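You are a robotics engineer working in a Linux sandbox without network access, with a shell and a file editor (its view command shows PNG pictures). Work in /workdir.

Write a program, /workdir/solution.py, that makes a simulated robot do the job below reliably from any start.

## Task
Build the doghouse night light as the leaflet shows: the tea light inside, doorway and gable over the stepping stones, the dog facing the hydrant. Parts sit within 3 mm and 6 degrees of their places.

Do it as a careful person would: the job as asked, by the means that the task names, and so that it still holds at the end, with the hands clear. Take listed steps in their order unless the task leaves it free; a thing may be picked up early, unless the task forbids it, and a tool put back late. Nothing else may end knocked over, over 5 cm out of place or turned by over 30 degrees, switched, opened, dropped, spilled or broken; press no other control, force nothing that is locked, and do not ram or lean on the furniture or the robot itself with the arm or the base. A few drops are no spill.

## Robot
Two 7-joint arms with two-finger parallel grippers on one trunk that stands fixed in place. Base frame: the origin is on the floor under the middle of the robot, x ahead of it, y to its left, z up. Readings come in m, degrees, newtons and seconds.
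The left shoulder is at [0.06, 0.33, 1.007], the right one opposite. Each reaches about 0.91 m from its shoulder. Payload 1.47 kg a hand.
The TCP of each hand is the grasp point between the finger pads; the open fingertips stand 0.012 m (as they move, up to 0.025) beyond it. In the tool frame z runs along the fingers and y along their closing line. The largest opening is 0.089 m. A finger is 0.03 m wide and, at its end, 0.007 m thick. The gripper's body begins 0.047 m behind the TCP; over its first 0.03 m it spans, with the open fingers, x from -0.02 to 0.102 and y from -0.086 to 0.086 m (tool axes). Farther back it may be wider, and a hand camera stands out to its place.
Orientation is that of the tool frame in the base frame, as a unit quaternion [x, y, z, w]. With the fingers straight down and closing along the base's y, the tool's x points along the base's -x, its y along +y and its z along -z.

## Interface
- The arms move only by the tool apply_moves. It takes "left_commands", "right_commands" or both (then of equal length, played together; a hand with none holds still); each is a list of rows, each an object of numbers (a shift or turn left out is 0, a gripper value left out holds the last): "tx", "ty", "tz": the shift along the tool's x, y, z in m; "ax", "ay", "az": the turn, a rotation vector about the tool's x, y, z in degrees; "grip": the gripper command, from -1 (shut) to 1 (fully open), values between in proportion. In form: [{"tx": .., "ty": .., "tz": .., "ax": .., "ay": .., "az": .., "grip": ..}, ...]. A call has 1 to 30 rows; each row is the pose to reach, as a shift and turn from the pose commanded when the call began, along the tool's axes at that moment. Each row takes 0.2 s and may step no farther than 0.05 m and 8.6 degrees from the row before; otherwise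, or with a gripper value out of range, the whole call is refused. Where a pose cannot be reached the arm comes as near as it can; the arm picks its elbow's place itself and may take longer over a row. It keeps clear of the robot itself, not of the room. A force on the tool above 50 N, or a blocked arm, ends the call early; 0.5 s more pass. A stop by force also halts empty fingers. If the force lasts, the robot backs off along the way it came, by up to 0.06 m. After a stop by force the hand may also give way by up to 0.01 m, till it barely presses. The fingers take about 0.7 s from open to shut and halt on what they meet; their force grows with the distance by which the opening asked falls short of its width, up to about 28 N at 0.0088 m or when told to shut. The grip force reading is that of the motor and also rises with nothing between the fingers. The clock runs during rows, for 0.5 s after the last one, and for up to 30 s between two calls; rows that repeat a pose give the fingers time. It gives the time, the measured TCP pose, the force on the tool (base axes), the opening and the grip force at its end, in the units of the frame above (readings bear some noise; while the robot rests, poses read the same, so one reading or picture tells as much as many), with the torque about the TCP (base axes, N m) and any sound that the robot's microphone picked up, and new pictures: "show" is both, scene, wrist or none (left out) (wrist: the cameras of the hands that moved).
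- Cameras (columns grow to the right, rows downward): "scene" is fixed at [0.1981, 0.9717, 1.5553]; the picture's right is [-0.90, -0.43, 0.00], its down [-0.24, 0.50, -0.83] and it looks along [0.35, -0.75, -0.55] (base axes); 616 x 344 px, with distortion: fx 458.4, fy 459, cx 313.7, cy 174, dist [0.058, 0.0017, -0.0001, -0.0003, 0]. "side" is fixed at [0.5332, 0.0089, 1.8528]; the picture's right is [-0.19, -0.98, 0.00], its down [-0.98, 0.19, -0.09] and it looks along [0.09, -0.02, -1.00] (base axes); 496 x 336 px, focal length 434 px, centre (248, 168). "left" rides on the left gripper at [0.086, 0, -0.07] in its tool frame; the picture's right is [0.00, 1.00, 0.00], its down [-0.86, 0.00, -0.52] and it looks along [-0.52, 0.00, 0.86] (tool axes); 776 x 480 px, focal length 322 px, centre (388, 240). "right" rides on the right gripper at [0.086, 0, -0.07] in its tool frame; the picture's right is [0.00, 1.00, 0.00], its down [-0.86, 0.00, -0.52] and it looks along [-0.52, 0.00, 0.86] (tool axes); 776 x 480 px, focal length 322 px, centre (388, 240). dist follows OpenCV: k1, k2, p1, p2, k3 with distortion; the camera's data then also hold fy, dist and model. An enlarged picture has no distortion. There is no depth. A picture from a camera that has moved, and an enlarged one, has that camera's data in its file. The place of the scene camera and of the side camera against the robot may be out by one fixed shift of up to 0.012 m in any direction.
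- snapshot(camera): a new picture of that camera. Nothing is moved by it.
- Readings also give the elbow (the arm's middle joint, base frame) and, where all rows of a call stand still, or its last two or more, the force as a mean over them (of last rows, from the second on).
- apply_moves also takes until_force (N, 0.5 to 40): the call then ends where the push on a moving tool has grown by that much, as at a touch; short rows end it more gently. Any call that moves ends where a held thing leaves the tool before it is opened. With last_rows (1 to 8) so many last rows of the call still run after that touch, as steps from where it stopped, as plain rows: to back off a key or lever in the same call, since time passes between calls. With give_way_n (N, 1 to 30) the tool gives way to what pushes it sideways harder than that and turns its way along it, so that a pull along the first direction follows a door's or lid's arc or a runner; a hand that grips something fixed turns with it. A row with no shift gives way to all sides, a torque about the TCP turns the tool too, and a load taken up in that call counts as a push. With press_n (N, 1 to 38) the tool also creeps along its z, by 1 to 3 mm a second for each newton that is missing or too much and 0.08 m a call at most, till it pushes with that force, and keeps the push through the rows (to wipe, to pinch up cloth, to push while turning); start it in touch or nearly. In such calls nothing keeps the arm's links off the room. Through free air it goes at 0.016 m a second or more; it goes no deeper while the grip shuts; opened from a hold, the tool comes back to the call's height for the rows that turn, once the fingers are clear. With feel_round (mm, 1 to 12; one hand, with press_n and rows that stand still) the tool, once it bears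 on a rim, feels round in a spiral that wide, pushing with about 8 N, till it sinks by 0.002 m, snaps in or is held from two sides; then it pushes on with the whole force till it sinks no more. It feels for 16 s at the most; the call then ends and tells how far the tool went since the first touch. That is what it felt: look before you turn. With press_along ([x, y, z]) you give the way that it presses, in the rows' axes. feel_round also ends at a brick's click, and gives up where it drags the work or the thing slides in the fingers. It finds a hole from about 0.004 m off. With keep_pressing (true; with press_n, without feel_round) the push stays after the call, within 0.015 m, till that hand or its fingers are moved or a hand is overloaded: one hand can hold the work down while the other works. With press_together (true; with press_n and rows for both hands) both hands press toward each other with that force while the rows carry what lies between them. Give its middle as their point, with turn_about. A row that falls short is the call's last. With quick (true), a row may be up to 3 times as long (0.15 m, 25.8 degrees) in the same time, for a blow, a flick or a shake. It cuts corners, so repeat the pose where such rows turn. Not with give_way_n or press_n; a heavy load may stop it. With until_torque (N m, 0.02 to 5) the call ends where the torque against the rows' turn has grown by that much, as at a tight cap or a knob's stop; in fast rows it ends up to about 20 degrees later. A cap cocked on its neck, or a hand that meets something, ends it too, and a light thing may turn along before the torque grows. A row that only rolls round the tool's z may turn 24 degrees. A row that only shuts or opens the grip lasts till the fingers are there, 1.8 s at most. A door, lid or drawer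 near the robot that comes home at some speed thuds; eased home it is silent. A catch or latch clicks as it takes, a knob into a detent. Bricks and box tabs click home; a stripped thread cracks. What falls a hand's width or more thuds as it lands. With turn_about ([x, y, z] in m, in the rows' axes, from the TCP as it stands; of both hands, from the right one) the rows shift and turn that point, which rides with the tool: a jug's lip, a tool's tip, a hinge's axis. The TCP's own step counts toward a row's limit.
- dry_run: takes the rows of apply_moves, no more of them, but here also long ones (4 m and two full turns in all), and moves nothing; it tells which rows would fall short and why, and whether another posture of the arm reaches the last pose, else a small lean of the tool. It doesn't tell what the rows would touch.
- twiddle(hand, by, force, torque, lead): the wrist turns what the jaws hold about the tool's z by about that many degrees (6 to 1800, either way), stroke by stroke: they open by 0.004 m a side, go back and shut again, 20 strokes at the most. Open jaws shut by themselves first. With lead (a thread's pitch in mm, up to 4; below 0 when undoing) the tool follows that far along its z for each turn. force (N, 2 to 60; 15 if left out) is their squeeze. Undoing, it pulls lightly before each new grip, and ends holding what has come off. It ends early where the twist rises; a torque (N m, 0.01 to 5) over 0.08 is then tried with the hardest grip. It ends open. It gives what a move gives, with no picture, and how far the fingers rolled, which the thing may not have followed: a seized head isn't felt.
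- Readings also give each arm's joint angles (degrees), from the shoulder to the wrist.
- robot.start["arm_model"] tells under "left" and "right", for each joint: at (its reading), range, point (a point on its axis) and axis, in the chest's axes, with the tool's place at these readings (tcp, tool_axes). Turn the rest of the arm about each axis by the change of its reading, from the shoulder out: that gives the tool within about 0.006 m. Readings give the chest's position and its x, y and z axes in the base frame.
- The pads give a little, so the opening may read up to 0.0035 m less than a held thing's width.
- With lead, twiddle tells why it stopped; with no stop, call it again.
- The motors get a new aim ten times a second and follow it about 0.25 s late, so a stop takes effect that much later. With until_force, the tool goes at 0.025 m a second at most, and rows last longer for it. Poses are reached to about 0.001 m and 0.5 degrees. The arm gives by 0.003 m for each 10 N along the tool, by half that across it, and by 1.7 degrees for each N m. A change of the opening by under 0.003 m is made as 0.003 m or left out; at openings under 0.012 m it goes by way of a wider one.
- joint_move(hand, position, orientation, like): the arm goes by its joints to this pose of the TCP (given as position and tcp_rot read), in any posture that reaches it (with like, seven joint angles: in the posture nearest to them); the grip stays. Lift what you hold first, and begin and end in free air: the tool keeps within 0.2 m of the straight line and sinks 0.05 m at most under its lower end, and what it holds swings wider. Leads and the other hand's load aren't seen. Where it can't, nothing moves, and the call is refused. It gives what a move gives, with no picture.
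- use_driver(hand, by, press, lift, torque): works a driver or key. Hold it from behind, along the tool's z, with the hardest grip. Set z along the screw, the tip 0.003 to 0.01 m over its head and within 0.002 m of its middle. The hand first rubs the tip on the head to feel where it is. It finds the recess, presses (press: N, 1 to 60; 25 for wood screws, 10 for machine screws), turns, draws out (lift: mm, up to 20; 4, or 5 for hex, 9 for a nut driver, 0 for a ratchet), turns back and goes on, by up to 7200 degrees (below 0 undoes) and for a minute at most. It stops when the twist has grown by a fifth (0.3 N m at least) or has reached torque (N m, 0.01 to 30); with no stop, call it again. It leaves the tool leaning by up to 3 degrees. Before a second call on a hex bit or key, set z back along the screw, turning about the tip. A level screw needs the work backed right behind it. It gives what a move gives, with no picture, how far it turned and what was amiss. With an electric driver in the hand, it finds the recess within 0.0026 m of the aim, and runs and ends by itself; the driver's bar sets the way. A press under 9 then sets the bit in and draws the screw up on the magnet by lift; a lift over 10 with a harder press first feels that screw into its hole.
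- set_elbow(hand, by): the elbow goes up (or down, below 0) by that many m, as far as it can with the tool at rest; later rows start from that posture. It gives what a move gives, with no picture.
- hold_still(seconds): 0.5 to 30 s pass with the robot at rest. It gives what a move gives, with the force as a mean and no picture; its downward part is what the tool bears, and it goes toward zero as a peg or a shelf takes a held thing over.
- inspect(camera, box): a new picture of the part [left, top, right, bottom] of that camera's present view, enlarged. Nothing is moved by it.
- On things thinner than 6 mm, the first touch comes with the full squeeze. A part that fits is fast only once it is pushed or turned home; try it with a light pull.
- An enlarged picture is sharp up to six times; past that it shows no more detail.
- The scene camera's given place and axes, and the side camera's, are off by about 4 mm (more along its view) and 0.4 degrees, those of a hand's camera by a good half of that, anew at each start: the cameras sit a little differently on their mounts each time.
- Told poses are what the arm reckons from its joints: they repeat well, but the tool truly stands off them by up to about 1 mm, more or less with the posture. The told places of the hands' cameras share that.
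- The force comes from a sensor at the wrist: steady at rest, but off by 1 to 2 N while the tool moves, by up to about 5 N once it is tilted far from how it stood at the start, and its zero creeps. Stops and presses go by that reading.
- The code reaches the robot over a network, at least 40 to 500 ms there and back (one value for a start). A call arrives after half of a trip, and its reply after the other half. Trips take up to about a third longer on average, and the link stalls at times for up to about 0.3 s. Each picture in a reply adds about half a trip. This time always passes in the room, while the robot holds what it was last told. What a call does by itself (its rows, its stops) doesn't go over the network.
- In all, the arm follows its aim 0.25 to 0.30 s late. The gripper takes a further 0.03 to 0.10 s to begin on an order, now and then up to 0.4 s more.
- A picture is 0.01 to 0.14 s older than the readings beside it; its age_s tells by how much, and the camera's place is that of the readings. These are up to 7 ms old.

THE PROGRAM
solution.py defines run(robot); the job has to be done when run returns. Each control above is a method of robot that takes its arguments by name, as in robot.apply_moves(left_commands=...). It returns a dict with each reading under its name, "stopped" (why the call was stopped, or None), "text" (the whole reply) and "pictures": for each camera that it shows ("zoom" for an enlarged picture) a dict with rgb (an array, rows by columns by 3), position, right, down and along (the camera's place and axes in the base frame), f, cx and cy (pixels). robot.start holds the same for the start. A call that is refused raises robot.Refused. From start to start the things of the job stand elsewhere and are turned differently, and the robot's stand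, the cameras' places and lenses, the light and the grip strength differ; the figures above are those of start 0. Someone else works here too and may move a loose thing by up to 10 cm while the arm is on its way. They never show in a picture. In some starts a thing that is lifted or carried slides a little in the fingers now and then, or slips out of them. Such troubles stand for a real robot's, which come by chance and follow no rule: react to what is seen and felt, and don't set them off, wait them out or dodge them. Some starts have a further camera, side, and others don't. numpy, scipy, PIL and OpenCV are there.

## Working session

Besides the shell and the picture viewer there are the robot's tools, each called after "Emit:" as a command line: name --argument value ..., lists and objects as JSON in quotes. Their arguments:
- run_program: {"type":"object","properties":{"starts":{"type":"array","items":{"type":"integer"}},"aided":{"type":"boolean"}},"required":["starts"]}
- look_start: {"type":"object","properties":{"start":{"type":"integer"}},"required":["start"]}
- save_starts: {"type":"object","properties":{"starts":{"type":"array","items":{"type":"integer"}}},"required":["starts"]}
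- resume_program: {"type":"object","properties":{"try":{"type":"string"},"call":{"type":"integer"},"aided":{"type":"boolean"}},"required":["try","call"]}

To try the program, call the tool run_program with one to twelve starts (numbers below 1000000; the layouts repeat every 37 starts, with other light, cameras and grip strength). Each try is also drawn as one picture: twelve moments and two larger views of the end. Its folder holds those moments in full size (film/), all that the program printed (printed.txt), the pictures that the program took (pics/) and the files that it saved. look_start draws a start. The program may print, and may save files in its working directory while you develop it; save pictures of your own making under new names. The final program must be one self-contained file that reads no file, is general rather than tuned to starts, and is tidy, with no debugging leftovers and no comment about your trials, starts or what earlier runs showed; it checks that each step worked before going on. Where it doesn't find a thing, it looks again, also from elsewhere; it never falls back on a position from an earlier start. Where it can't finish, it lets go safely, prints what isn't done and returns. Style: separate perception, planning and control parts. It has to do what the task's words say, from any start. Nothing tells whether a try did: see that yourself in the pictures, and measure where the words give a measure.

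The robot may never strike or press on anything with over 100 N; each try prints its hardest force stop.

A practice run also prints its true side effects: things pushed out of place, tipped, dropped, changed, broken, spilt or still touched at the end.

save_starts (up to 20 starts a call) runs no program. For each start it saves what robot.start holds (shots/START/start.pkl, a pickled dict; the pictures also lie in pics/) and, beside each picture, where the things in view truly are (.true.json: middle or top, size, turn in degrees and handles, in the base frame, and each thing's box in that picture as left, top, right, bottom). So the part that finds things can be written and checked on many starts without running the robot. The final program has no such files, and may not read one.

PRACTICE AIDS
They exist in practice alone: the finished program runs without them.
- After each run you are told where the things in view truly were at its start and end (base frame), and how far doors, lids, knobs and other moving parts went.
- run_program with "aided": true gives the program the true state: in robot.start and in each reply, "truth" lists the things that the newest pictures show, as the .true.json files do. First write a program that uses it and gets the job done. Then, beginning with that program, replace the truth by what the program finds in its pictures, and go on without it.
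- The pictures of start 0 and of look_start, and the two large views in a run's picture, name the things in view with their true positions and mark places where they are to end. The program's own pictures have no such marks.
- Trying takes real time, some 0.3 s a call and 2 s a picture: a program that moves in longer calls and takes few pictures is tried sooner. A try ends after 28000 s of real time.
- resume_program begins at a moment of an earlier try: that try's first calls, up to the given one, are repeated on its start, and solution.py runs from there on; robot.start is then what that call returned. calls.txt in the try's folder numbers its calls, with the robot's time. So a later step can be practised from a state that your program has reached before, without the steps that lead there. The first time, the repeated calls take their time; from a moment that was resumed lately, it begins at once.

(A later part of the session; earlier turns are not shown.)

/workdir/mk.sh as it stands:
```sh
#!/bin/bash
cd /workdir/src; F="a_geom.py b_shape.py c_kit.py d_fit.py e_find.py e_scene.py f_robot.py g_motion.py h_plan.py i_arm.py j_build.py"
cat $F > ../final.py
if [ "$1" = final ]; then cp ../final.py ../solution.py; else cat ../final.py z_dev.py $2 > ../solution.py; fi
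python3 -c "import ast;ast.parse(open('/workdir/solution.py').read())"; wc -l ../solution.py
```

```bash
cd /workdir && ./mk.sh && cat src/z_dev.py && cat dev.py
```

```text
2445 ../solution.py


# ---------------------------------------------------------------- dev hooks
import pickle, time, traceback
np.set_printoptions(precision=2, suppress=True, linewidth=200)
DEV = dict(calls=[], log=[], t=0.0, npic=0, out='', replay=False, drawn=0)
def log(*a):
    line = f"[{len(DEV['calls'])} {DEV['t']:.0f}s] " + ' '.join(str(x) for x in a); DEV['log'].append(line)
    if DEV['replay']: print(line, flush=True)
class Recorder:
    def __init__(self, robot):
        self._r = robot; self.start = robot.start; self.Refused = robot.Refused
    def __getattr__(self, name):
        def call(**kw):
            try: r = getattr(self._r, name)(**kw)
            except self.Refused as e:
                DEV['calls'].append((name, kw, dict(refused=str(e)))); log('REFUSED', name, e); raise
            rec = {k: v for k, v in r.items() if k not in ('pictures', 'text', 'truth')}
            rec['pictures'] = {k: dict(p, rgb=None) for k, p in (r.get('pictures') or {}).items()}; DEV['npic'] += len(rec['pictures'])
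            if r.get('truth'): DEV.setdefault('truth', []).append((len(DEV['calls']), r['truth']))
            DEV['calls'].append((name, kw, rec)); DEV['t'] = r.get('time_s', DEV['t']); DEV['last'] = r
            return r
        return call
def wrap(cls, name, after=None, before=None):
    f = getattr(cls, name)
    def g(self, *a, **k):
        pre = before(self, *a, **k) if before else None
        t = time.process_time(); r = f(self, *a, **k)
        if after: after(self, r, pre, time.process_time() - t, *a, **k)
        return r
    setattr(cls, name, g)
def tw(v): return f"({' '.join(f'{x*1e3:.2f}' for x in v[:3])} | {' '.join(f'{x:.2f}' for x in np.degrees(v[3:]))})"
def kit(sc, p): return np.round(carry(inverse(sc.tray.T), p) * 1e3).astype(int).tolist()
def keep(tag, sc, views, bodies): pass
def _cu(self, v, pre, dt, *a, **k):
    v.info = dict(n=DEV['npic'] - 1, call=len(DEV['calls']), f=v.f, cx=v.centre[0] + .5, cy=v.centre[1] + .5, side=self.side, tool=self.told, opening=self.opening, q=self.q, mount=self.mount)
wrap(Arm, 'close_up', _cu)
def snapper(name):
    def before(sc, views, *a):
        def enc(x):
            if isinstance(x, Part): return ('part', sc.parts.index(x))
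            if isinstance(x, Seat): return ('seat', (sc.seats + sc.racks).index(x)) if x in sc.seats + sc.racks else ('place', sc.parts.index(sc.held), x.local)
            if isinstance(x, list): return ('list', [enc(y) for y in x])
            if isinstance(x, np.ndarray) and x.size > 100: return ('points', x.min(0), x.max(0))
            return ('raw', x if isinstance(x, np.ndarray) else None)
        def scr(b):
            k = next((k for k in SHAPES if SHAPES[k] is b.shape), None); return (k, b.T)
        DEV.setdefault('snaps', []).append(dict(tag=name, call=len(DEV['calls']), args=[enc(x) for x in a], plate=sc.plate.T, tray=sc.tray.T, leaflet=sc.leaflet.T if sc.leaflet.shape.radius < .26 and len(sc.leaflet.shape.colours) == 2 else None,
            parts=[(p.T, p.studied, p.last_seen) for p in sc.parts], held=sc.held and sc.parts.index(sc.held), built={sc.seats.index(s): sc.parts.index(p) for s, p in sc.built.items()},
            views=[dict(v.info, T=v.T, told=v.told, cast=v.cast, screens=[scr(b) for b in v.screens]) for v in views]))
    wrap(Scene, name, None, before)
SHAPES = {}
_hs = _hand_shape
def _hand_shape(*k): SHAPES[k] = _hs(*k); return SHAPES[k]
def _cmd(self, r, pre, dt, rows, **o):
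    f = np.array(DEV['last'].get(self.side + '_ft_force', (0, 0, 0)))
    if r or np.linalg.norm(f) > 3 or 'grip' in rows[0]: log('   cmd', self.side, len(rows), o, 'grip' in rows[0] and f'open {self.opening*1e3:.1f} gf {DEV["last"].get(self.side+"_grip_force")}', 'F', f, r and r[:150])
wrap(Arm, 'command', _cmd)
def _sweep(self, r, pre, dt, postures, goal):
    d, a = gap(self.T, goal); dq = np.degrees(np.abs(self.q - postures[-1])).max()
    if d > 1.5 * MM or a > 0.7 or dq > 25: log(f'   sweep {self.side} off {d*1e3:.1f}mm {a:.1f}deg dq {dq:.0f}', np.degrees(self.q).round())
wrap(Arm, 'sweep', _sweep)
wrap(Crew, 'park', lambda self, r, pre, dt, arm: r and log('   park', arm.side))
wrap(Crew, 'aim', lambda self, r, pre, dt, o, *a, **k: (r is None or dt > 4) and log(f'   aim {r and r.side} {dt:.1f}s'))
wrap(Scene, 'calibrate', lambda self, r, pre, dt, views: log('calibrate', {h: (tw(v[0]), v[1]) for h, v in r.items()}, 'plate', self.plate.T[:3, 3] * 1e3, 'tray', tw(twist_between(self.plate.T, self.tray.T)), 'leaflet', self.leaflet.shape.radius.round(3), 'missing', [p.kind.name for p in self.parts if p.T is None and p.kind in RACKED]))
def _search(self, r, pre, dt, views, points, parts):
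    log(f'search {dt:.0f}s', [(p.kind.name, p.T is not None and (kit(self, p.middle), round(angle_between(p.T[:3, 2], Z)), round(self.credit(views, p), 2))) for p in parts]); keep('search', self, views, [p for p in parts if p.T is not None])
wrap(Scene, 'search_all', _search)
def _study(self, r, pre, dt, views, part, *a):
    log('study', part.kind.name, len(views), 'LOST' if part.T is None else f'{kit(self, part.middle)} tilt {angle_between(part.T[:3,2],Z):.0f} moved {np.linalg.norm(part.middle-carry(pre,part.shape.middle))*1e3:.1f} {Seat(part.kind,Body(None,pre),np.eye(4),0).misfit(part.T)[1]:.0f}deg credit {self.credit(views, part):.2f}')
    keep('study', self, views, [Body(part.shape, pre if part.T is None else part.T)])
wrap(Scene, 'study', _study, lambda self, views, part: part.T)
def _review(self, r, pre, dt, views, parts, *a):
    if len(parts) < 6 or r: log('  review', [(p.kind.name, 'GONE' if p.T is None else tw(twist_between(T, p.T)) + f' {credit(self.evidence(views,p),p,self.obstacles(p),3):.2f}') for p, T in zip(parts, pre) if len(parts) < 6 or p.T is None], 'cam', tw(twist_between(views[0].told, views[0].T)))
    keep('review', self, views[:3], [Body(p.shape, T if p.T is None else p.T) for p, T in zip(parts, pre)])
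wrap(Scene, 'review', _review, lambda self, views, parts, *a: [p.T for p in parts])
def _held(self, r, pre, dt, views, cameras, tool, seat):
    log('  held', r, 'd', tw(twist_between(pre, self.held.T)), f'credit {self.credit(views, self.held):.2f}', 'cams', [tw(twist_between(v.told, v.T)) for v in views], f'{dt:.1f}s')
    keep('held', self, views, [self.held, *self.anchors()])
wrap(Scene, 'locate_held', _held, lambda self, *a: self.held.T)
def off_seat(seat, T): return min((twist_between(seat.T @ S, T) for S in seat.kind.symmetries), key=lambda t: np.linalg.norm(t[3:]))
def _seated(self, r, pre, dt, views, part, seat):
    log('  seated', r, 'arm said', tw(off_seat(seat, pre)), 'seen', tw(off_seat(seat, part.T)), f'credit {self.credit(views, part):.2f}'); keep('seated', self, views, [part, *self.anchors()])
wrap(Scene, 'check_seated', _seated, lambda self, views, part, seat: part.T)
def _take(self, t):
    log(f"TAKE {t.part.kind.name} {t.arm.side} at {kit(self.scene, t.part.middle)} w{t.grip.width*1e3:.0f} lean {angle_between((t.part.T@t.grip.tool)[:3,2],-Z):.0f}/{angle_between((t.seat.T@t.symmetry@t.grip.tool)[:3,2],-Z):.0f} cost {t.cost:.1f} ->", 'seat' if t.seat in self.scene.seats else 'rack' if t.seat.depth else 'mat', kit(self.scene, t.seat.T[:3, 3]))
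wrap(Builder, 'take', None, _take)
wrap(Builder, 'recover', None, lambda self: log('RECOVER'))
for _n in ('calibrate', 'search_all', 'study', 'review', 'locate_held', 'check_seated'): snapper(_n)
_init = Trouble.__init__
def _trouble(self, *a): _init(self, *a); log('TROUBLE', *a)
Trouble.__init__ = _trouble
_run = run
def run(robot):
    try: _run(Recorder(robot))
    except Exception: log(traceback.format_exc()); print(traceback.format_exc()[-600:])
    if not DEV['replay']:
        open('log.txt', 'w').write('\n'.join(DEV['log']) + '\n')
        start = dict(robot.start, pictures={k: dict(p, rgb=None) for k, p in robot.start['pictures'].items()})
        pickle.dump(dict(start=start, calls=DEV['calls'], truth=DEV.get('truth'), snaps=DEV.get('snaps')), open('rec.pkl', 'wb'))
        print(f"robot time {DEV['t']:.0f}s, {len(DEV['calls'])} calls")
exec(open('/workdir/tools.py').read())
import time,json,glob,os
for _f in ('e_find','e_scene','f_robot','g_motion','h_plan','i_arm'): exec(open(f'/workdir/src/{_f}.py').read())
def survey_views(n):
    d=load(f'/workdir/data/s{n}.pkl'); vs=[]
    for v in d['views']:
        pic=dict(v,rgb=cv2.imdecode(v['rgb'],1))
        w=View(pic,v['T'],v['side'],[Body(hand_shape(v['opening'],True),v['tool'])]); w.rec=v; vs.append(w)
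    return vs,d['K']
def truth(n):
    out=[]
    for f in glob.glob(f'/workdir/shots/{n%37}/pics/*.true.json'):
        j=json.load(open(f)); j=j if isinstance(j,list) else j['things']
        for t in j:
            if not any(t['name']==o['name'] and np.allclose(t['centre'],o['centre']) for o in out): out.append(t)
    return out
S=dict(plate=plate_shape(),tray=tray_shape(),post=post_shape(66,'bark'),wall=wall_shape(),door=doorway_shape(),fence=fence_shape(),bone=bone_shape())
def calibrated(n):
    vs,K=survey_views(n); c=load(f'/workdir/data/c{n}.pkl')
    for v,T in zip(vs,c['cams']): v.T=v.told=T
    return vs,Body(S['plate'],c['plate']),Body(S['tray'],c['tray']),[Body(S[k],T) for k,T in c['parts']]
S.update(fpost=post_shape(36,'wood'),roof=roof_shape(),dog=dog_shape(),tea=tea_light_shape(),hydrant=hydrant_shape(),tree=tree_shape(),leaflet=leaflet_shape())
STARTS=sorted(int(os.path.basename(f)[1:-4]) for f in glob.glob('/workdir/data/s*.pkl'))

from types import SimpleNamespace as NS
def fake_arms(n=0):
    r=NS(start=load(f'/workdir/shots/{n%37}/start.pkl')); arms=[Arm(r,'left'),Arm(r,'right')]
    for a in arms: a.q=a.home_q; a.T=a.home
    return arms
KN=dict(roof=ROOF,tea=TEA_LIGHT,tree=TREE,hydrant=HYDRANT,dog=DOG,fpost=FENCE_POST)
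def offline_scene(n):
    c=load(f'/workdir/data/c{n}.pkl'); sc=Scene(Body(S['plate'],c['plate'])); sc._fill_racks(); sc.leaflet=Body(S['leaflet'],load(f'/workdir/data/l{n}.pkl'))
    for k,T in load(f'/workdir/data/p{n}.pkl'): next(p for p in sc.parts if p.kind is KN[k] and p.T is None).put(T)
    return sc
exec(open('/workdir/src/j_build.py').read())
def tw(v): return f"({' '.join(f'{x*1e3:.2f}' for x in v[:3])} | {' '.join(f'{x:.2f}' for x in np.degrees(v[3:]))})"
def off_seat(seat, T): return min((twist_between(seat.T @ S_, T) for S_ in seat.kind.symmetries), key=lambda t: np.linalg.norm(t[3:]))
class Run:
    def __init__(s,name):
        s.dir=sorted(glob.glob(f'/workdir/runs/{name}*'))[-1] if not os.path.isdir(f'/workdir/runs/{name}') else f'/workdir/runs/{name}'
        s.rec=load(s.dir+('/rec2.pkl' if os.path.exists(s.dir+'/rec2.pkl') else '/rec.pkl')); s.snaps=s.rec['snaps']
        s.files=sorted(glob.glob(s.dir+'/pics/*zoom.png'),key=lambda f:int(f.split('/')[-1].split('_')[0]))
    def find(s,call,tag=None): return next(x for x in s.snaps if x['call']==call and tag in(None,x['tag']))
    def view(s,v):
        w=View(dict(v,rgb=cv2.imread(s.files[v['n']])[:,:,::-1].copy()),v['told'],v['side'],[Body(_hand_shape(*k),T) for k,T in v['screens'] if k],v['cast']); w.T=v['T']; w.info=v; return w
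    def restore(s,x,tag=None):
        if not isinstance(x,dict): x=s.find(x,tag)
        sc=Scene(Body(S['plate'],x['plate'])); sc.tray.T=sc.table.T=x['tray']
        if x['leaflet'] is not None: sc.leaflet=Body(S['leaflet'],x['leaflet'])
        for p,(T,st,ls) in zip(sc.parts,x['parts']): p.T,p.studied,p.last_seen=T,st,ls
        sc.held=None if x['held'] is None else sc.parts[x['held']]; sc.built={sc.seats[a]:sc.parts[b] for a,b in x['built'].items()}
        def dec(a):
            return {'part':lambda:sc.parts[a[1]],'seat':lambda:(sc.seats+sc.racks)[a[1]],'place':lambda:Seat(sc.parts[a[1]].kind,sc.tray,a[2],0.0),'list':lambda:[dec(b) for b in a[1]],'points':lambda:a[1:],'raw':lambda:a[1]}[a[0]]()
        return sc,[s.view(v) for v in x['views']],[dec(a) for a in x['args']]
def crop(v,b,bodies,others,size=300,k=1.25):
    s=size/2/(b.shape.radius*k*v.f/v.project(b.middle)[1]); s=min(s,4); p=(v.project(b.middle)[0]*s).astype(int); h=size//2
    im=np.pad(draw(v,bodies,others,s=s),((h,h),(h,h),(0,0))); p=np.clip(p,0,np.array(im.shape[1::-1])-size); return im[p[1]:p[1]+size,p[0]:p[0]+size]
```

Emit:
run_program --starts '[0,1,2,3,4,6,15,25]'

```text
start 0: the program ran to its end; ended at 1329 s after 508 calls; force stops 0; side effects: none; picture: runs/014_start0/film.png
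truly, at the start (base frame, m): house post middle [0.745, -0.19, 0.794], turned -90.0 degrees; house post middle [0.745, -0.24, 0.794], turned -90.0 degrees; house post middle [0.745, -0.29, 0.794], turned -90.0 degrees; house post middle [0.745, -0.34, 0.794], turned -90.0 degrees; fence post middle [0.809, -0.265, 0.765], turned 64.0 degrees; fence post middle [0.689, -0.184, 0.776], turned -137.0 degrees; window wall middle [0.74, 0.155, 0.785], turned -90.0 degrees; window wall middle [0.74, 0.25, 0.785], turned -90.0 degrees; window wall middle [0.74, 0.345, 0.785], turned -90.0 degrees; doorway wall middle [0.655, 0.155, 0.785], turned -90.0 degrees; picket fence middle [0.655, 0.25, 0.77], turned -90.0 degrees; picket fence middle [0.655, 0.345, 0.77], turned -90.0 degrees; picket fence middle [0.565, 0.155, 0.77], turned -90.0 degrees; wooden dog middle [0.698, 0.264, 0.775], turned 110.0 degrees; bone sign middle [0.565, 0.345, 0.772], turned -90.0 degrees; doghouse roof middle [0.527, -0.257, 0.781], turned -155.0 degrees
truly, at the end (base frame, m): house post middle [0.685, 0.045, 0.797], turned -91.0 degrees; house post middle [0.61, 0.045, 0.797], turned -90.0 degrees; house post middle [0.685, -0.03, 0.797], turned -90.0 degrees; house post middle [0.61, -0.03, 0.797], turned -90.0 degrees; fence post middle [0.61, -0.105, 0.782], turned 90.0 degrees; fence post middle [0.685, -0.105, 0.782], turned -90.0 degrees; window wall middle [0.685, 0.007, 0.803], turned -90.0 degrees; window wall middle [0.648, 0.045, 0.803], turned 180.0 degrees; window wall middle [0.648, -0.031, 0.803], turned -180.0 degrees; doorway wall middle [0.611, 0.007, 0.803], turned -90.0 degrees; picket fence middle [0.611, -0.068, 0.788], turned -90.0 degrees; picket fence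 middle [0.648, -0.106, 0.788], turned 180.0 degrees; picket fence middle [0.685, -0.068, 0.788], turned -90.0 degrees; wooden dog middle [0.575, -0.058, 0.784], turned -90.0 degrees; bone sign middle [0.648, 0.006, 0.894], turned -91.0 degrees; doghouse roof middle [0.648, 0.006, 0.86], turned -90.0 degrees
bone sign: no room for the fingers with this hold
bone sign: none is in sight
The doghouse is built.
robot time 1329s, 508 calls

start 1: the program ran to its end; ended at 978 s after 409 calls; force stops 0; side effects: none; picture: runs/014_start1/film.png
truly, at the start (base frame, m): house post middle [0.745, -0.09, 0.794], turned -90.0 degrees; house post middle [0.745, -0.14, 0.794], turned -90.0 degrees; house post middle [0.745, -0.19, 0.794], turned -90.0 degrees; house post middle [0.745, -0.24, 0.794], turned -90.0 degrees; fence post middle [0.619, -0.26, 0.776], turned -147.0 degrees; fence post middle [0.807, -0.35, 0.765], turned 12.0 degrees; window wall middle [0.74, 0.255, 0.785], turned -90.0 degrees; window wall middle [0.74, 0.35, 0.785], turned -90.0 degrees; window wall middle [0.74, 0.445, 0.785], turned -90.0 degrees; doorway wall middle [0.655, 0.255, 0.785], turned -90.0 degrees; picket fence middle [0.655, 0.35, 0.77], turned -90.0 degrees; picket fence middle [0.655, 0.445, 0.77], turned -90.0 degrees; picket fence middle [0.565, 0.255, 0.77], turned -90.0 degrees; wooden dog middle [0.491, 0.151, 0.775], turned -46.0 degrees; bone sign middle [0.565, 0.445, 0.772], turned -90.0 degrees; doghouse roof middle [0.641, -0.149, 0.781], turned -29.0 degrees
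truly, at the end (base frame, m): house post middle [0.685, 0.145, 0.797], turned -89.0 degrees; house post middle [0.609, 0.145, 0.797], turned -90.0 degrees; house post middle [0.685, 0.07, 0.797], turned -90.0 degrees; house post middle [0.61, 0.07, 0.797], turned -90.0 degrees; fence post middle [0.685, -0.005, 0.782], turned -89.0 degrees; fence post middle [0.61, -0.005, 0.782], turned 90.0 degrees; window wall middle [0.685, 0.107, 0.803], turned -90.0 degrees; window wall middle [0.647, 0.145, 0.803], turned 0.0 degrees; window wall middle [0.647, 0.07, 0.803], turned -180.0 degrees; doorway wall middle [0.609, 0.108, 0.803], turned -90.0 degrees; picket fence middle [0.685, 0.032, 0.788], turned -90.0 degrees; picket fence middle [0.61, 0.032, 0.788], turned -90.0 degrees; picket fence middle [0.648, -0.005, 0.788], turned 179.0 degrees; wooden dog middle [0.575, 0.042, 0.784], turned -90.0 degrees; bone sign middle [0.647, 0.108, 0.894], turned -90.0 degrees; doghouse roof middle [0.647, 0.108, 0.86], turned -90.0 degrees
picket fence: stopped in row 10 (left hand): the held thing left the tool; the commanded pose is now the measured one
The doghouse is built.
robot time 978s, 409 calls

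start 2: the program ran to its end; ended at 1044 s after 428 calls; force stops 0; side effects: none; picture: runs/014_start2/film.png
truly, at the start (base frame, m): house post middle [0.695, -0.14, 0.794], turned -90.0 degrees; house post middle [0.695, -0.19, 0.794], turned -90.0 degrees; house post middle [0.695, -0.24, 0.794], turned -90.0 degrees; house post middle [0.695, -0.29, 0.794], turned -90.0 degrees; fence post middle [0.729, -0.01, 0.776], turned -109.0 degrees; fence post middle [0.732, -0.102, 0.776], turned -139.0 degrees; window wall middle [0.69, 0.205, 0.785], turned -90.0 degrees; window wall middle [0.69, 0.3, 0.785], turned -90.0 degrees; window wall middle [0.69, 0.395, 0.785], turned -90.0 degrees; doorway wall middle [0.605, 0.205, 0.785], turned -90.0 degrees; picket fence middle [0.605, 0.3, 0.77], turned -90.0 degrees; picket fence middle [0.605, 0.395, 0.77], turned -90.0 degrees; picket fence middle [0.515, 0.205, 0.77], turned -90.0 degrees; wooden dog middle [0.697, 0.115, 0.775], turned -106.0 degrees; bone sign middle [0.515, 0.395, 0.772], turned -90.0 degrees; doghouse roof middle [0.791, -0.333, 0.772], turned -62.0 degrees
truly, at the end (base frame, m): house post middle [0.635, 0.095, 0.797], turned -90.0 degrees; house post middle [0.56, 0.095, 0.797], turned 0.0 degrees; house post middle [0.635, 0.02, 0.797], turned -90.0 degrees; house post middle [0.56, 0.02, 0.797], turned -90.0 degrees; fence post middle [0.635, -0.055, 0.782], turned -90.0 degrees; fence post middle [0.56, -0.055, 0.782], turned -90.0 degrees; window wall middle [0.635, 0.057, 0.803], turned -90.0 degrees; window wall middle [0.597, 0.095, 0.803], turned 180.0 degrees; window wall middle [0.598, 0.019, 0.803], turned 180.0 degrees; doorway wall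 middle [0.56, 0.058, 0.803], turned -90.0 degrees; picket fence middle [0.56, -0.018, 0.788], turned -90.0 degrees; picket fence middle [0.598, -0.055, 0.788], turned 180.0 degrees; picket fence middle [0.635, -0.017, 0.788], turned -90.0 degrees; wooden dog middle [0.525, -0.008, 0.784], turned -91.0 degrees; bone sign middle [0.599, 0.058, 0.894], turned -90.0 degrees; doghouse roof middle [0.598, 0.058, 0.86], turned -90.0 degrees
The doghouse is built.
robot time 1044s, 428 calls

start 3: the program ran to its end; ended at 967 s after 365 calls; force stops 0; side effects: none; picture: runs/014_start3/film.png
truly, at the start (base frame, m): house post middle [0.695, -0.19, 0.794], turned -90.0 degrees; house post middle [0.695, -0.24, 0.794], turned -90.0 degrees; house post middle [0.695, -0.29, 0.794], turned -90.0 degrees; house post middle [0.695, -0.34, 0.794], turned -90.0 degrees; fence post middle [0.743, -0.438, 0.765], turned 142.0 degrees; fence post middle [0.671, -0.497, 0.765], turned -147.0 degrees; window wall middle [0.69, 0.155, 0.785], turned -90.0 degrees; window wall middle [0.69, 0.25, 0.785], turned -90.0 degrees; window wall middle [0.69, 0.345, 0.785], turned -90.0 degrees; doorway wall middle [0.605, 0.155, 0.785], turned -90.0 degrees; picket fence middle [0.605, 0.25, 0.77], turned -90.0 degrees; picket fence middle [0.605, 0.345, 0.77], turned -90.0 degrees; picket fence middle [0.515, 0.155, 0.77], turned -90.0 degrees; wooden dog middle [0.718, 0.42, 0.764], turned -155.0 degrees; bone sign middle [0.515, 0.345, 0.772], turned -90.0 degrees; doghouse roof middle [0.506, -0.286, 0.781], turned 76.0 degrees
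truly, at the end (base frame, m): house post middle [0.635, 0.045, 0.797], turned -90.0 degrees; house post middle [0.56, 0.045, 0.797], turned -90.0 degrees; house post middle [0.635, -0.03, 0.797], turned -90.0 degrees; house post middle [0.56, -0.03, 0.797], turned -91.0 degrees; fence post middle [0.56, -0.105, 0.782], turned -180.0 degrees; fence post middle [0.635, -0.105, 0.782], turned -89.0 degrees; window wall middle [0.635, 0.007, 0.803], turned -90.0 degrees; window wall middle [0.598, 0.044, 0.803], turned 180.0 degrees; window wall middle [0.598, -0.03, 0.803], turned 180.0 degrees; doorway wall middle [0.56, 0.007, 0.803], turned -91.0 degrees; picket fence middle [0.559, -0.068, 0.788], turned -90.0 degrees; picket fence middle [0.648, 0.145, 0.753], turned -120.0 degrees; picket fence middle [0.635, -0.067, 0.788], turned -90.0 degrees; wooden dog middle [0.718, 0.42, 0.764], turned -155.0 degrees; bone sign middle [0.515, 0.345, 0.772], turned -90.0 degrees; doghouse roof middle [0.506, -0.286, 0.781], turned 76.0 degrees
picket fence: stopped in row 7 (left hand): the held thing left the tool; the commanded pose is now the measured one
picket fence: the left arm was stopped on its way: stopped in row 11 (left hand): the held thing left the tool; the commanded pose is now the measured one
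picket fence: no way to get one to its place
picket fence: no way to get one to its place
picket fence: no way to get one to its place
picket fence: no way to get one to its place
picket fence: no way to get one to its place
picket fence: no way to get one to its place
picket fence: no way to get one to its place
Not in place: picket fence, roof, bone sign, tree, dog, hydrant
robot time 967s, 365 calls

start 4: the program ran to its end; ended at 1277 s after 509 calls; force stops 0; side effects: none; picture: runs/014_start4/film.png
truly, at the start (base frame, m): house post middle [0.695, -0.19, 0.794], turned -90.0 degrees; house post middle [0.695, -0.24, 0.794], turned -90.0 degrees; house post middle [0.695, -0.29, 0.794], turned -90.0 degrees; house post middle [0.695, -0.34, 0.794], turned -90.0 degrees; fence post middle [0.715, -0.139, 0.776], turned 112.0 degrees; fence post middle [0.563, -0.403, 0.776], turned -164.0 degrees; window wall middle [0.69, 0.155, 0.785], turned -90.0 degrees; window wall middle [0.69, 0.25, 0.785], turned -90.0 degrees; window wall middle [0.69, 0.345, 0.785], turned -90.0 degrees; doorway wall middle [0.605, 0.155, 0.785], turned -90.0 degrees; picket fence middle [0.605, 0.25, 0.77], turned -90.0 degrees; picket fence middle [0.605, 0.345, 0.77], turned -90.0 degrees; picket fence middle [0.515, 0.155, 0.77], turned -90.0 degrees; wooden dog middle [0.56, 0.221, 0.775], turned -100.0 degrees; bone sign middle [0.515, 0.345, 0.772], turned -90.0 degrees; doghouse roof middle [0.592, -0.235, 0.781], turned 18.0 degrees
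truly, at the end (base frame, m): house post middle [0.637, 0.047, 0.797], turned -91.0 degrees; house post middle [0.562, 0.048, 0.797], turned 0.0 degrees; house post middle [0.636, -0.028, 0.797], turned -91.0 degrees; house post middle [0.561, -0.027, 0.797], turned -91.0 degrees; fence post middle [0.635, -0.103, 0.782], turned 90.0 degrees; fence post middle [0.56, -0.102, 0.782], turned -89.0 degrees; window wall middle [0.637, 0.009, 0.803], turned -90.0 degrees; window wall middle [0.599, -0.028, 0.803], turned 179.0 degrees; window wall middle [0.6, 0.048, 0.803], turned 179.0 degrees; doorway wall middle [0.562, 0.01, 0.803], turned -90.0 degrees; picket fence middle [0.561, -0.064, 0.788], turned -91.0 degrees; picket fence middle [0.598, -0.103, 0.788], turned 179.0 degrees; picket fence middle [0.636, -0.066, 0.788], turned -90.0 degrees; wooden dog middle [0.526, -0.054, 0.784], turned -91.0 degrees; bone sign middle [0.6, 0.01, 0.894], turned -91.0 degrees; doghouse roof middle [0.6, 0.01, 0.86], turned 90.0 degrees
house post: stopped in row 4 (right hand): the force on the tool changed by as much as was asked; the commanded pose now lies on the row's line, as far along as the tool got
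window wall: the right arm was stopped on its way: stopped in row 9 (left hand): the held thing left the tool; the commanded pose is now the measured one
roof: the right arm was stopped on its way: stopped in row 5 (right hand): the held thing left the tool; the commanded pose is now the measured one
dog: no room for the fingers with this hold
The doghouse is built.
robot time 1277s, 509 calls

start 6: the program ran to its end; ended at 1022 s after 420 calls; force stops 0; side effects: none; picture: runs/014_start6/film.png
truly, at the start (base frame, m): house post middle [0.695, -0.14, 0.794], turned -90.0 degrees; house post middle [0.695, -0.19, 0.794], turned -90.0 degrees; house post middle [0.695, -0.24, 0.794], turned -90.0 degrees; house post middle [0.695, -0.29, 0.794], turned -90.0 degrees; fence post middle [0.529, -0.377, 0.776], turned 34.0 degrees; fence post middle [0.467, -0.291, 0.776], turned -150.0 degrees; window wall middle [0.69, 0.205, 0.785], turned -90.0 degrees; window wall middle [0.69, 0.3, 0.785], turned -90.0 degrees; window wall middle [0.69, 0.395, 0.785], turned -90.0 degrees; doorway wall middle [0.605, 0.205, 0.785], turned -90.0 degrees; picket fence middle [0.605, 0.3, 0.77], turned -90.0 degrees; picket fence middle [0.605, 0.395, 0.77], turned -90.0 degrees; picket fence middle [0.515, 0.205, 0.77], turned -90.0 degrees; wooden dog middle [0.771, 0.438, 0.764], turned -162.0 degrees; bone sign middle [0.515, 0.395, 0.772], turned -90.0 degrees; doghouse roof middle [0.555, -0.185, 0.781], turned -90.0 degrees
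truly, at the end (base frame, m): house post middle [0.635, 0.095, 0.797], turned -90.0 degrees; house post middle [0.56, 0.095, 0.797], turned -90.0 degrees; house post middle [0.635, 0.02, 0.797], turned -90.0 degrees; house post middle [0.56, 0.02, 0.797], turned -91.0 degrees; fence post middle [0.56, -0.055, 0.782], turned 90.0 degrees; fence post middle [0.635, -0.055, 0.782], turned -90.0 degrees; window wall middle [0.635, 0.057, 0.803], turned -90.0 degrees; window wall middle [0.598, 0.094, 0.803], turned 0.0 degrees; window wall middle [0.598, 0.02, 0.803], turned 180.0 degrees; doorway wall middle [0.56, 0.057, 0.803], turned -90.0 degrees; picket fence middle [0.56, -0.018, 0.788], turned -90.0 degrees; picket fence middle [0.597, -0.056, 0.788], turned -180.0 degrees; picket fence middle [0.636, -0.018, 0.788], turned -90.0 degrees; wooden dog middle [0.525, -0.008, 0.784], turned -90.0 degrees; bone sign middle [0.597, 0.057, 0.894], turned -91.0 degrees; doghouse roof middle [0.597, 0.057, 0.86], turned -90.0 degrees
The doghouse is built.
robot time 1022s, 420 calls

start 15: the program ran to its end; ended at 1024 s after 433 calls; force stops 0; side effects: none; picture: runs/014_start15/film.png
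truly, at the start (base frame, m): house post middle [0.745, -0.24, 0.794], turned -90.0 degrees; house post middle [0.745, -0.29, 0.794], turned -90.0 degrees; house post middle [0.745, -0.34, 0.794], turned -90.0 degrees; house post middle [0.745, -0.39, 0.794], turned -90.0 degrees; fence post middle [0.846, -0.107, 0.749], turned 83.0 degrees; fence post middle [0.816, -0.306, 0.765], turned -124.0 degrees; window wall middle [0.74, 0.105, 0.785], turned -90.0 degrees; window wall middle [0.74, 0.2, 0.785], turned -90.0 degrees; window wall middle [0.74, 0.295, 0.785], turned -90.0 degrees; doorway wall middle [0.655, 0.105, 0.785], turned -90.0 degrees; picket fence middle [0.655, 0.2, 0.77], turned -90.0 degrees; picket fence middle [0.655, 0.295, 0.77], turned -90.0 degrees; picket fence middle [0.565, 0.105, 0.77], turned -90.0 degrees; wooden dog middle [0.833, 0.228, 0.764], turned -142.0 degrees; bone sign middle [0.565, 0.295, 0.772], turned -90.0 degrees; doghouse roof middle [0.633, -0.316, 0.781], turned 8.0 degrees
truly, at the end (base frame, m): house post middle [0.685, -0.005, 0.797], turned -89.0 degrees; house post middle [0.61, -0.005, 0.797], turned -90.0 degrees; house post middle [0.686, -0.08, 0.797], turned -90.0 degrees; house post middle [0.61, -0.08, 0.797], turned -89.0 degrees; fence post middle [0.611, -0.155, 0.782], turned 89.0 degrees; fence post middle [0.686, -0.155, 0.782], turned -89.0 degrees; window wall middle [0.685, -0.043, 0.804], turned -90.0 degrees; window wall middle [0.647, -0.006, 0.803], turned 0.0 degrees; window wall middle [0.648, -0.08, 0.803], turned -180.0 degrees; doorway wall middle [0.61, -0.043, 0.803], turned -90.0 degrees; picket fence middle [0.611, -0.118, 0.788], turned -90.0 degrees; picket fence middle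 [0.648, -0.156, 0.788], turned -180.0 degrees; picket fence middle [0.686, -0.117, 0.788], turned -90.0 degrees; wooden dog middle [0.575, -0.108, 0.784], turned -89.0 degrees; bone sign middle [0.649, -0.043, 0.894], turned -90.0 degrees; doghouse roof middle [0.649, -0.042, 0.86], turned 90.0 degrees
The doghouse is built.
robot time 1024s, 433 calls

start 25: the program ran to its end; ended at 1922 s after 797 calls; force stops 0; side effects: none; picture: runs/014_start25/film.png
truly, at the start (base frame, m): house post middle [0.695, -0.09, 0.794], turned -90.0 degrees; house post middle [0.695, -0.14, 0.794], turned -90.0 degrees; house post middle [0.695, -0.19, 0.794], turned -90.0 degrees; house post middle [0.695, -0.24, 0.794], turned -90.0 degrees; fence post middle [0.758, -0.037, 0.765], turned 73.0 degrees; fence post middle [0.786, -0.186, 0.765], turned 102.0 degrees; window wall middle [0.69, 0.255, 0.785], turned -90.0 degrees; window wall middle [0.69, 0.35, 0.785], turned -90.0 degrees; window wall middle [0.69, 0.445, 0.785], turned -90.0 degrees; doorway wall middle [0.605, 0.255, 0.785], turned -90.0 degrees; picket fence middle [0.605, 0.35, 0.77], turned -90.0 degrees; picket fence middle [0.605, 0.445, 0.77], turned -90.0 degrees; picket fence middle [0.515, 0.255, 0.77], turned -90.0 degrees; wooden dog middle [0.544, 0.568, 0.747], turned 155.0 degrees; bone sign middle [0.515, 0.445, 0.772], turned -90.0 degrees; doghouse roof middle [0.5, -0.316, 0.781], turned 28.0 degrees
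truly, at the end (base frame, m): house post middle [0.635, 0.145, 0.797], turned -90.0 degrees; house post middle [0.56, 0.145, 0.797], turned 1.0 degrees; house post middle [0.635, 0.07, 0.797], turned -91.0 degrees; house post middle [0.56, 0.07, 0.797], turned -90.0 degrees; fence post middle [0.56, -0.005, 0.782], turned 92.0 degrees; fence post middle [0.635, -0.005, 0.782], turned 89.0 degrees; window wall middle [0.635, 0.107, 0.803], turned -90.0 degrees; window wall middle [0.598, 0.145, 0.803], turned 179.0 degrees; window wall middle [0.598, 0.07, 0.803], turned 180.0 degrees; doorway wall middle [0.56, 0.107, 0.803], turned -90.0 degrees; picket fence middle [0.635, 0.032, 0.788], turned -90.0 degrees; picket fence middle [0.56, 0.033, 0.788], turned -90.0 degrees; picket fence middle [0.598, -0.005, 0.788], turned 179.0 degrees; wooden dog middle [0.525, 0.043, 0.784], turned -90.0 degrees; bone sign middle [0.598, 0.107, 0.894], turned -90.0 degrees; doghouse roof middle [0.598, 0.107, 0.86], turned 90.0 degrees
tea light: no room for the fingers with this hold
picket fence: the right arm was stopped on its way: stopped in row 16 (left hand): the held thing left the tool; the commanded pose is now the measured one
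tree: the right arm was stopped on its way: stopped in row 9 (right hand): the held thing left the tool; the commanded pose is now the measured one
tree: no room for the fingers with this hold
tree: no room for the fingers with this hold
tree: no room for the fingers with this hold
tree: no room for the fingers with this hold
dog: the left arm was stopped on its way: stopped in row 20 (left hand): the held thing left the tool; the commanded pose is now the measured one
dog: the left arm was stopped on its way: the arm fell short
dog: no room for the fingers with this hold
dog: it does not sit right
hydrant: the jaws did not close on it
hydrant: no way to get one to its place
hydrant: no way to get one to its place
hydrant: no way to get one to its place
hydrant: no way to get one to its place
hydrant: no way to get one to its place
hydrant: no way to get one to its place
hydrant: no way to get one to its place
Not in place: hydrant
robot time 1922s, 797 calls
```

View /workdir/runs/014_start2/film.png

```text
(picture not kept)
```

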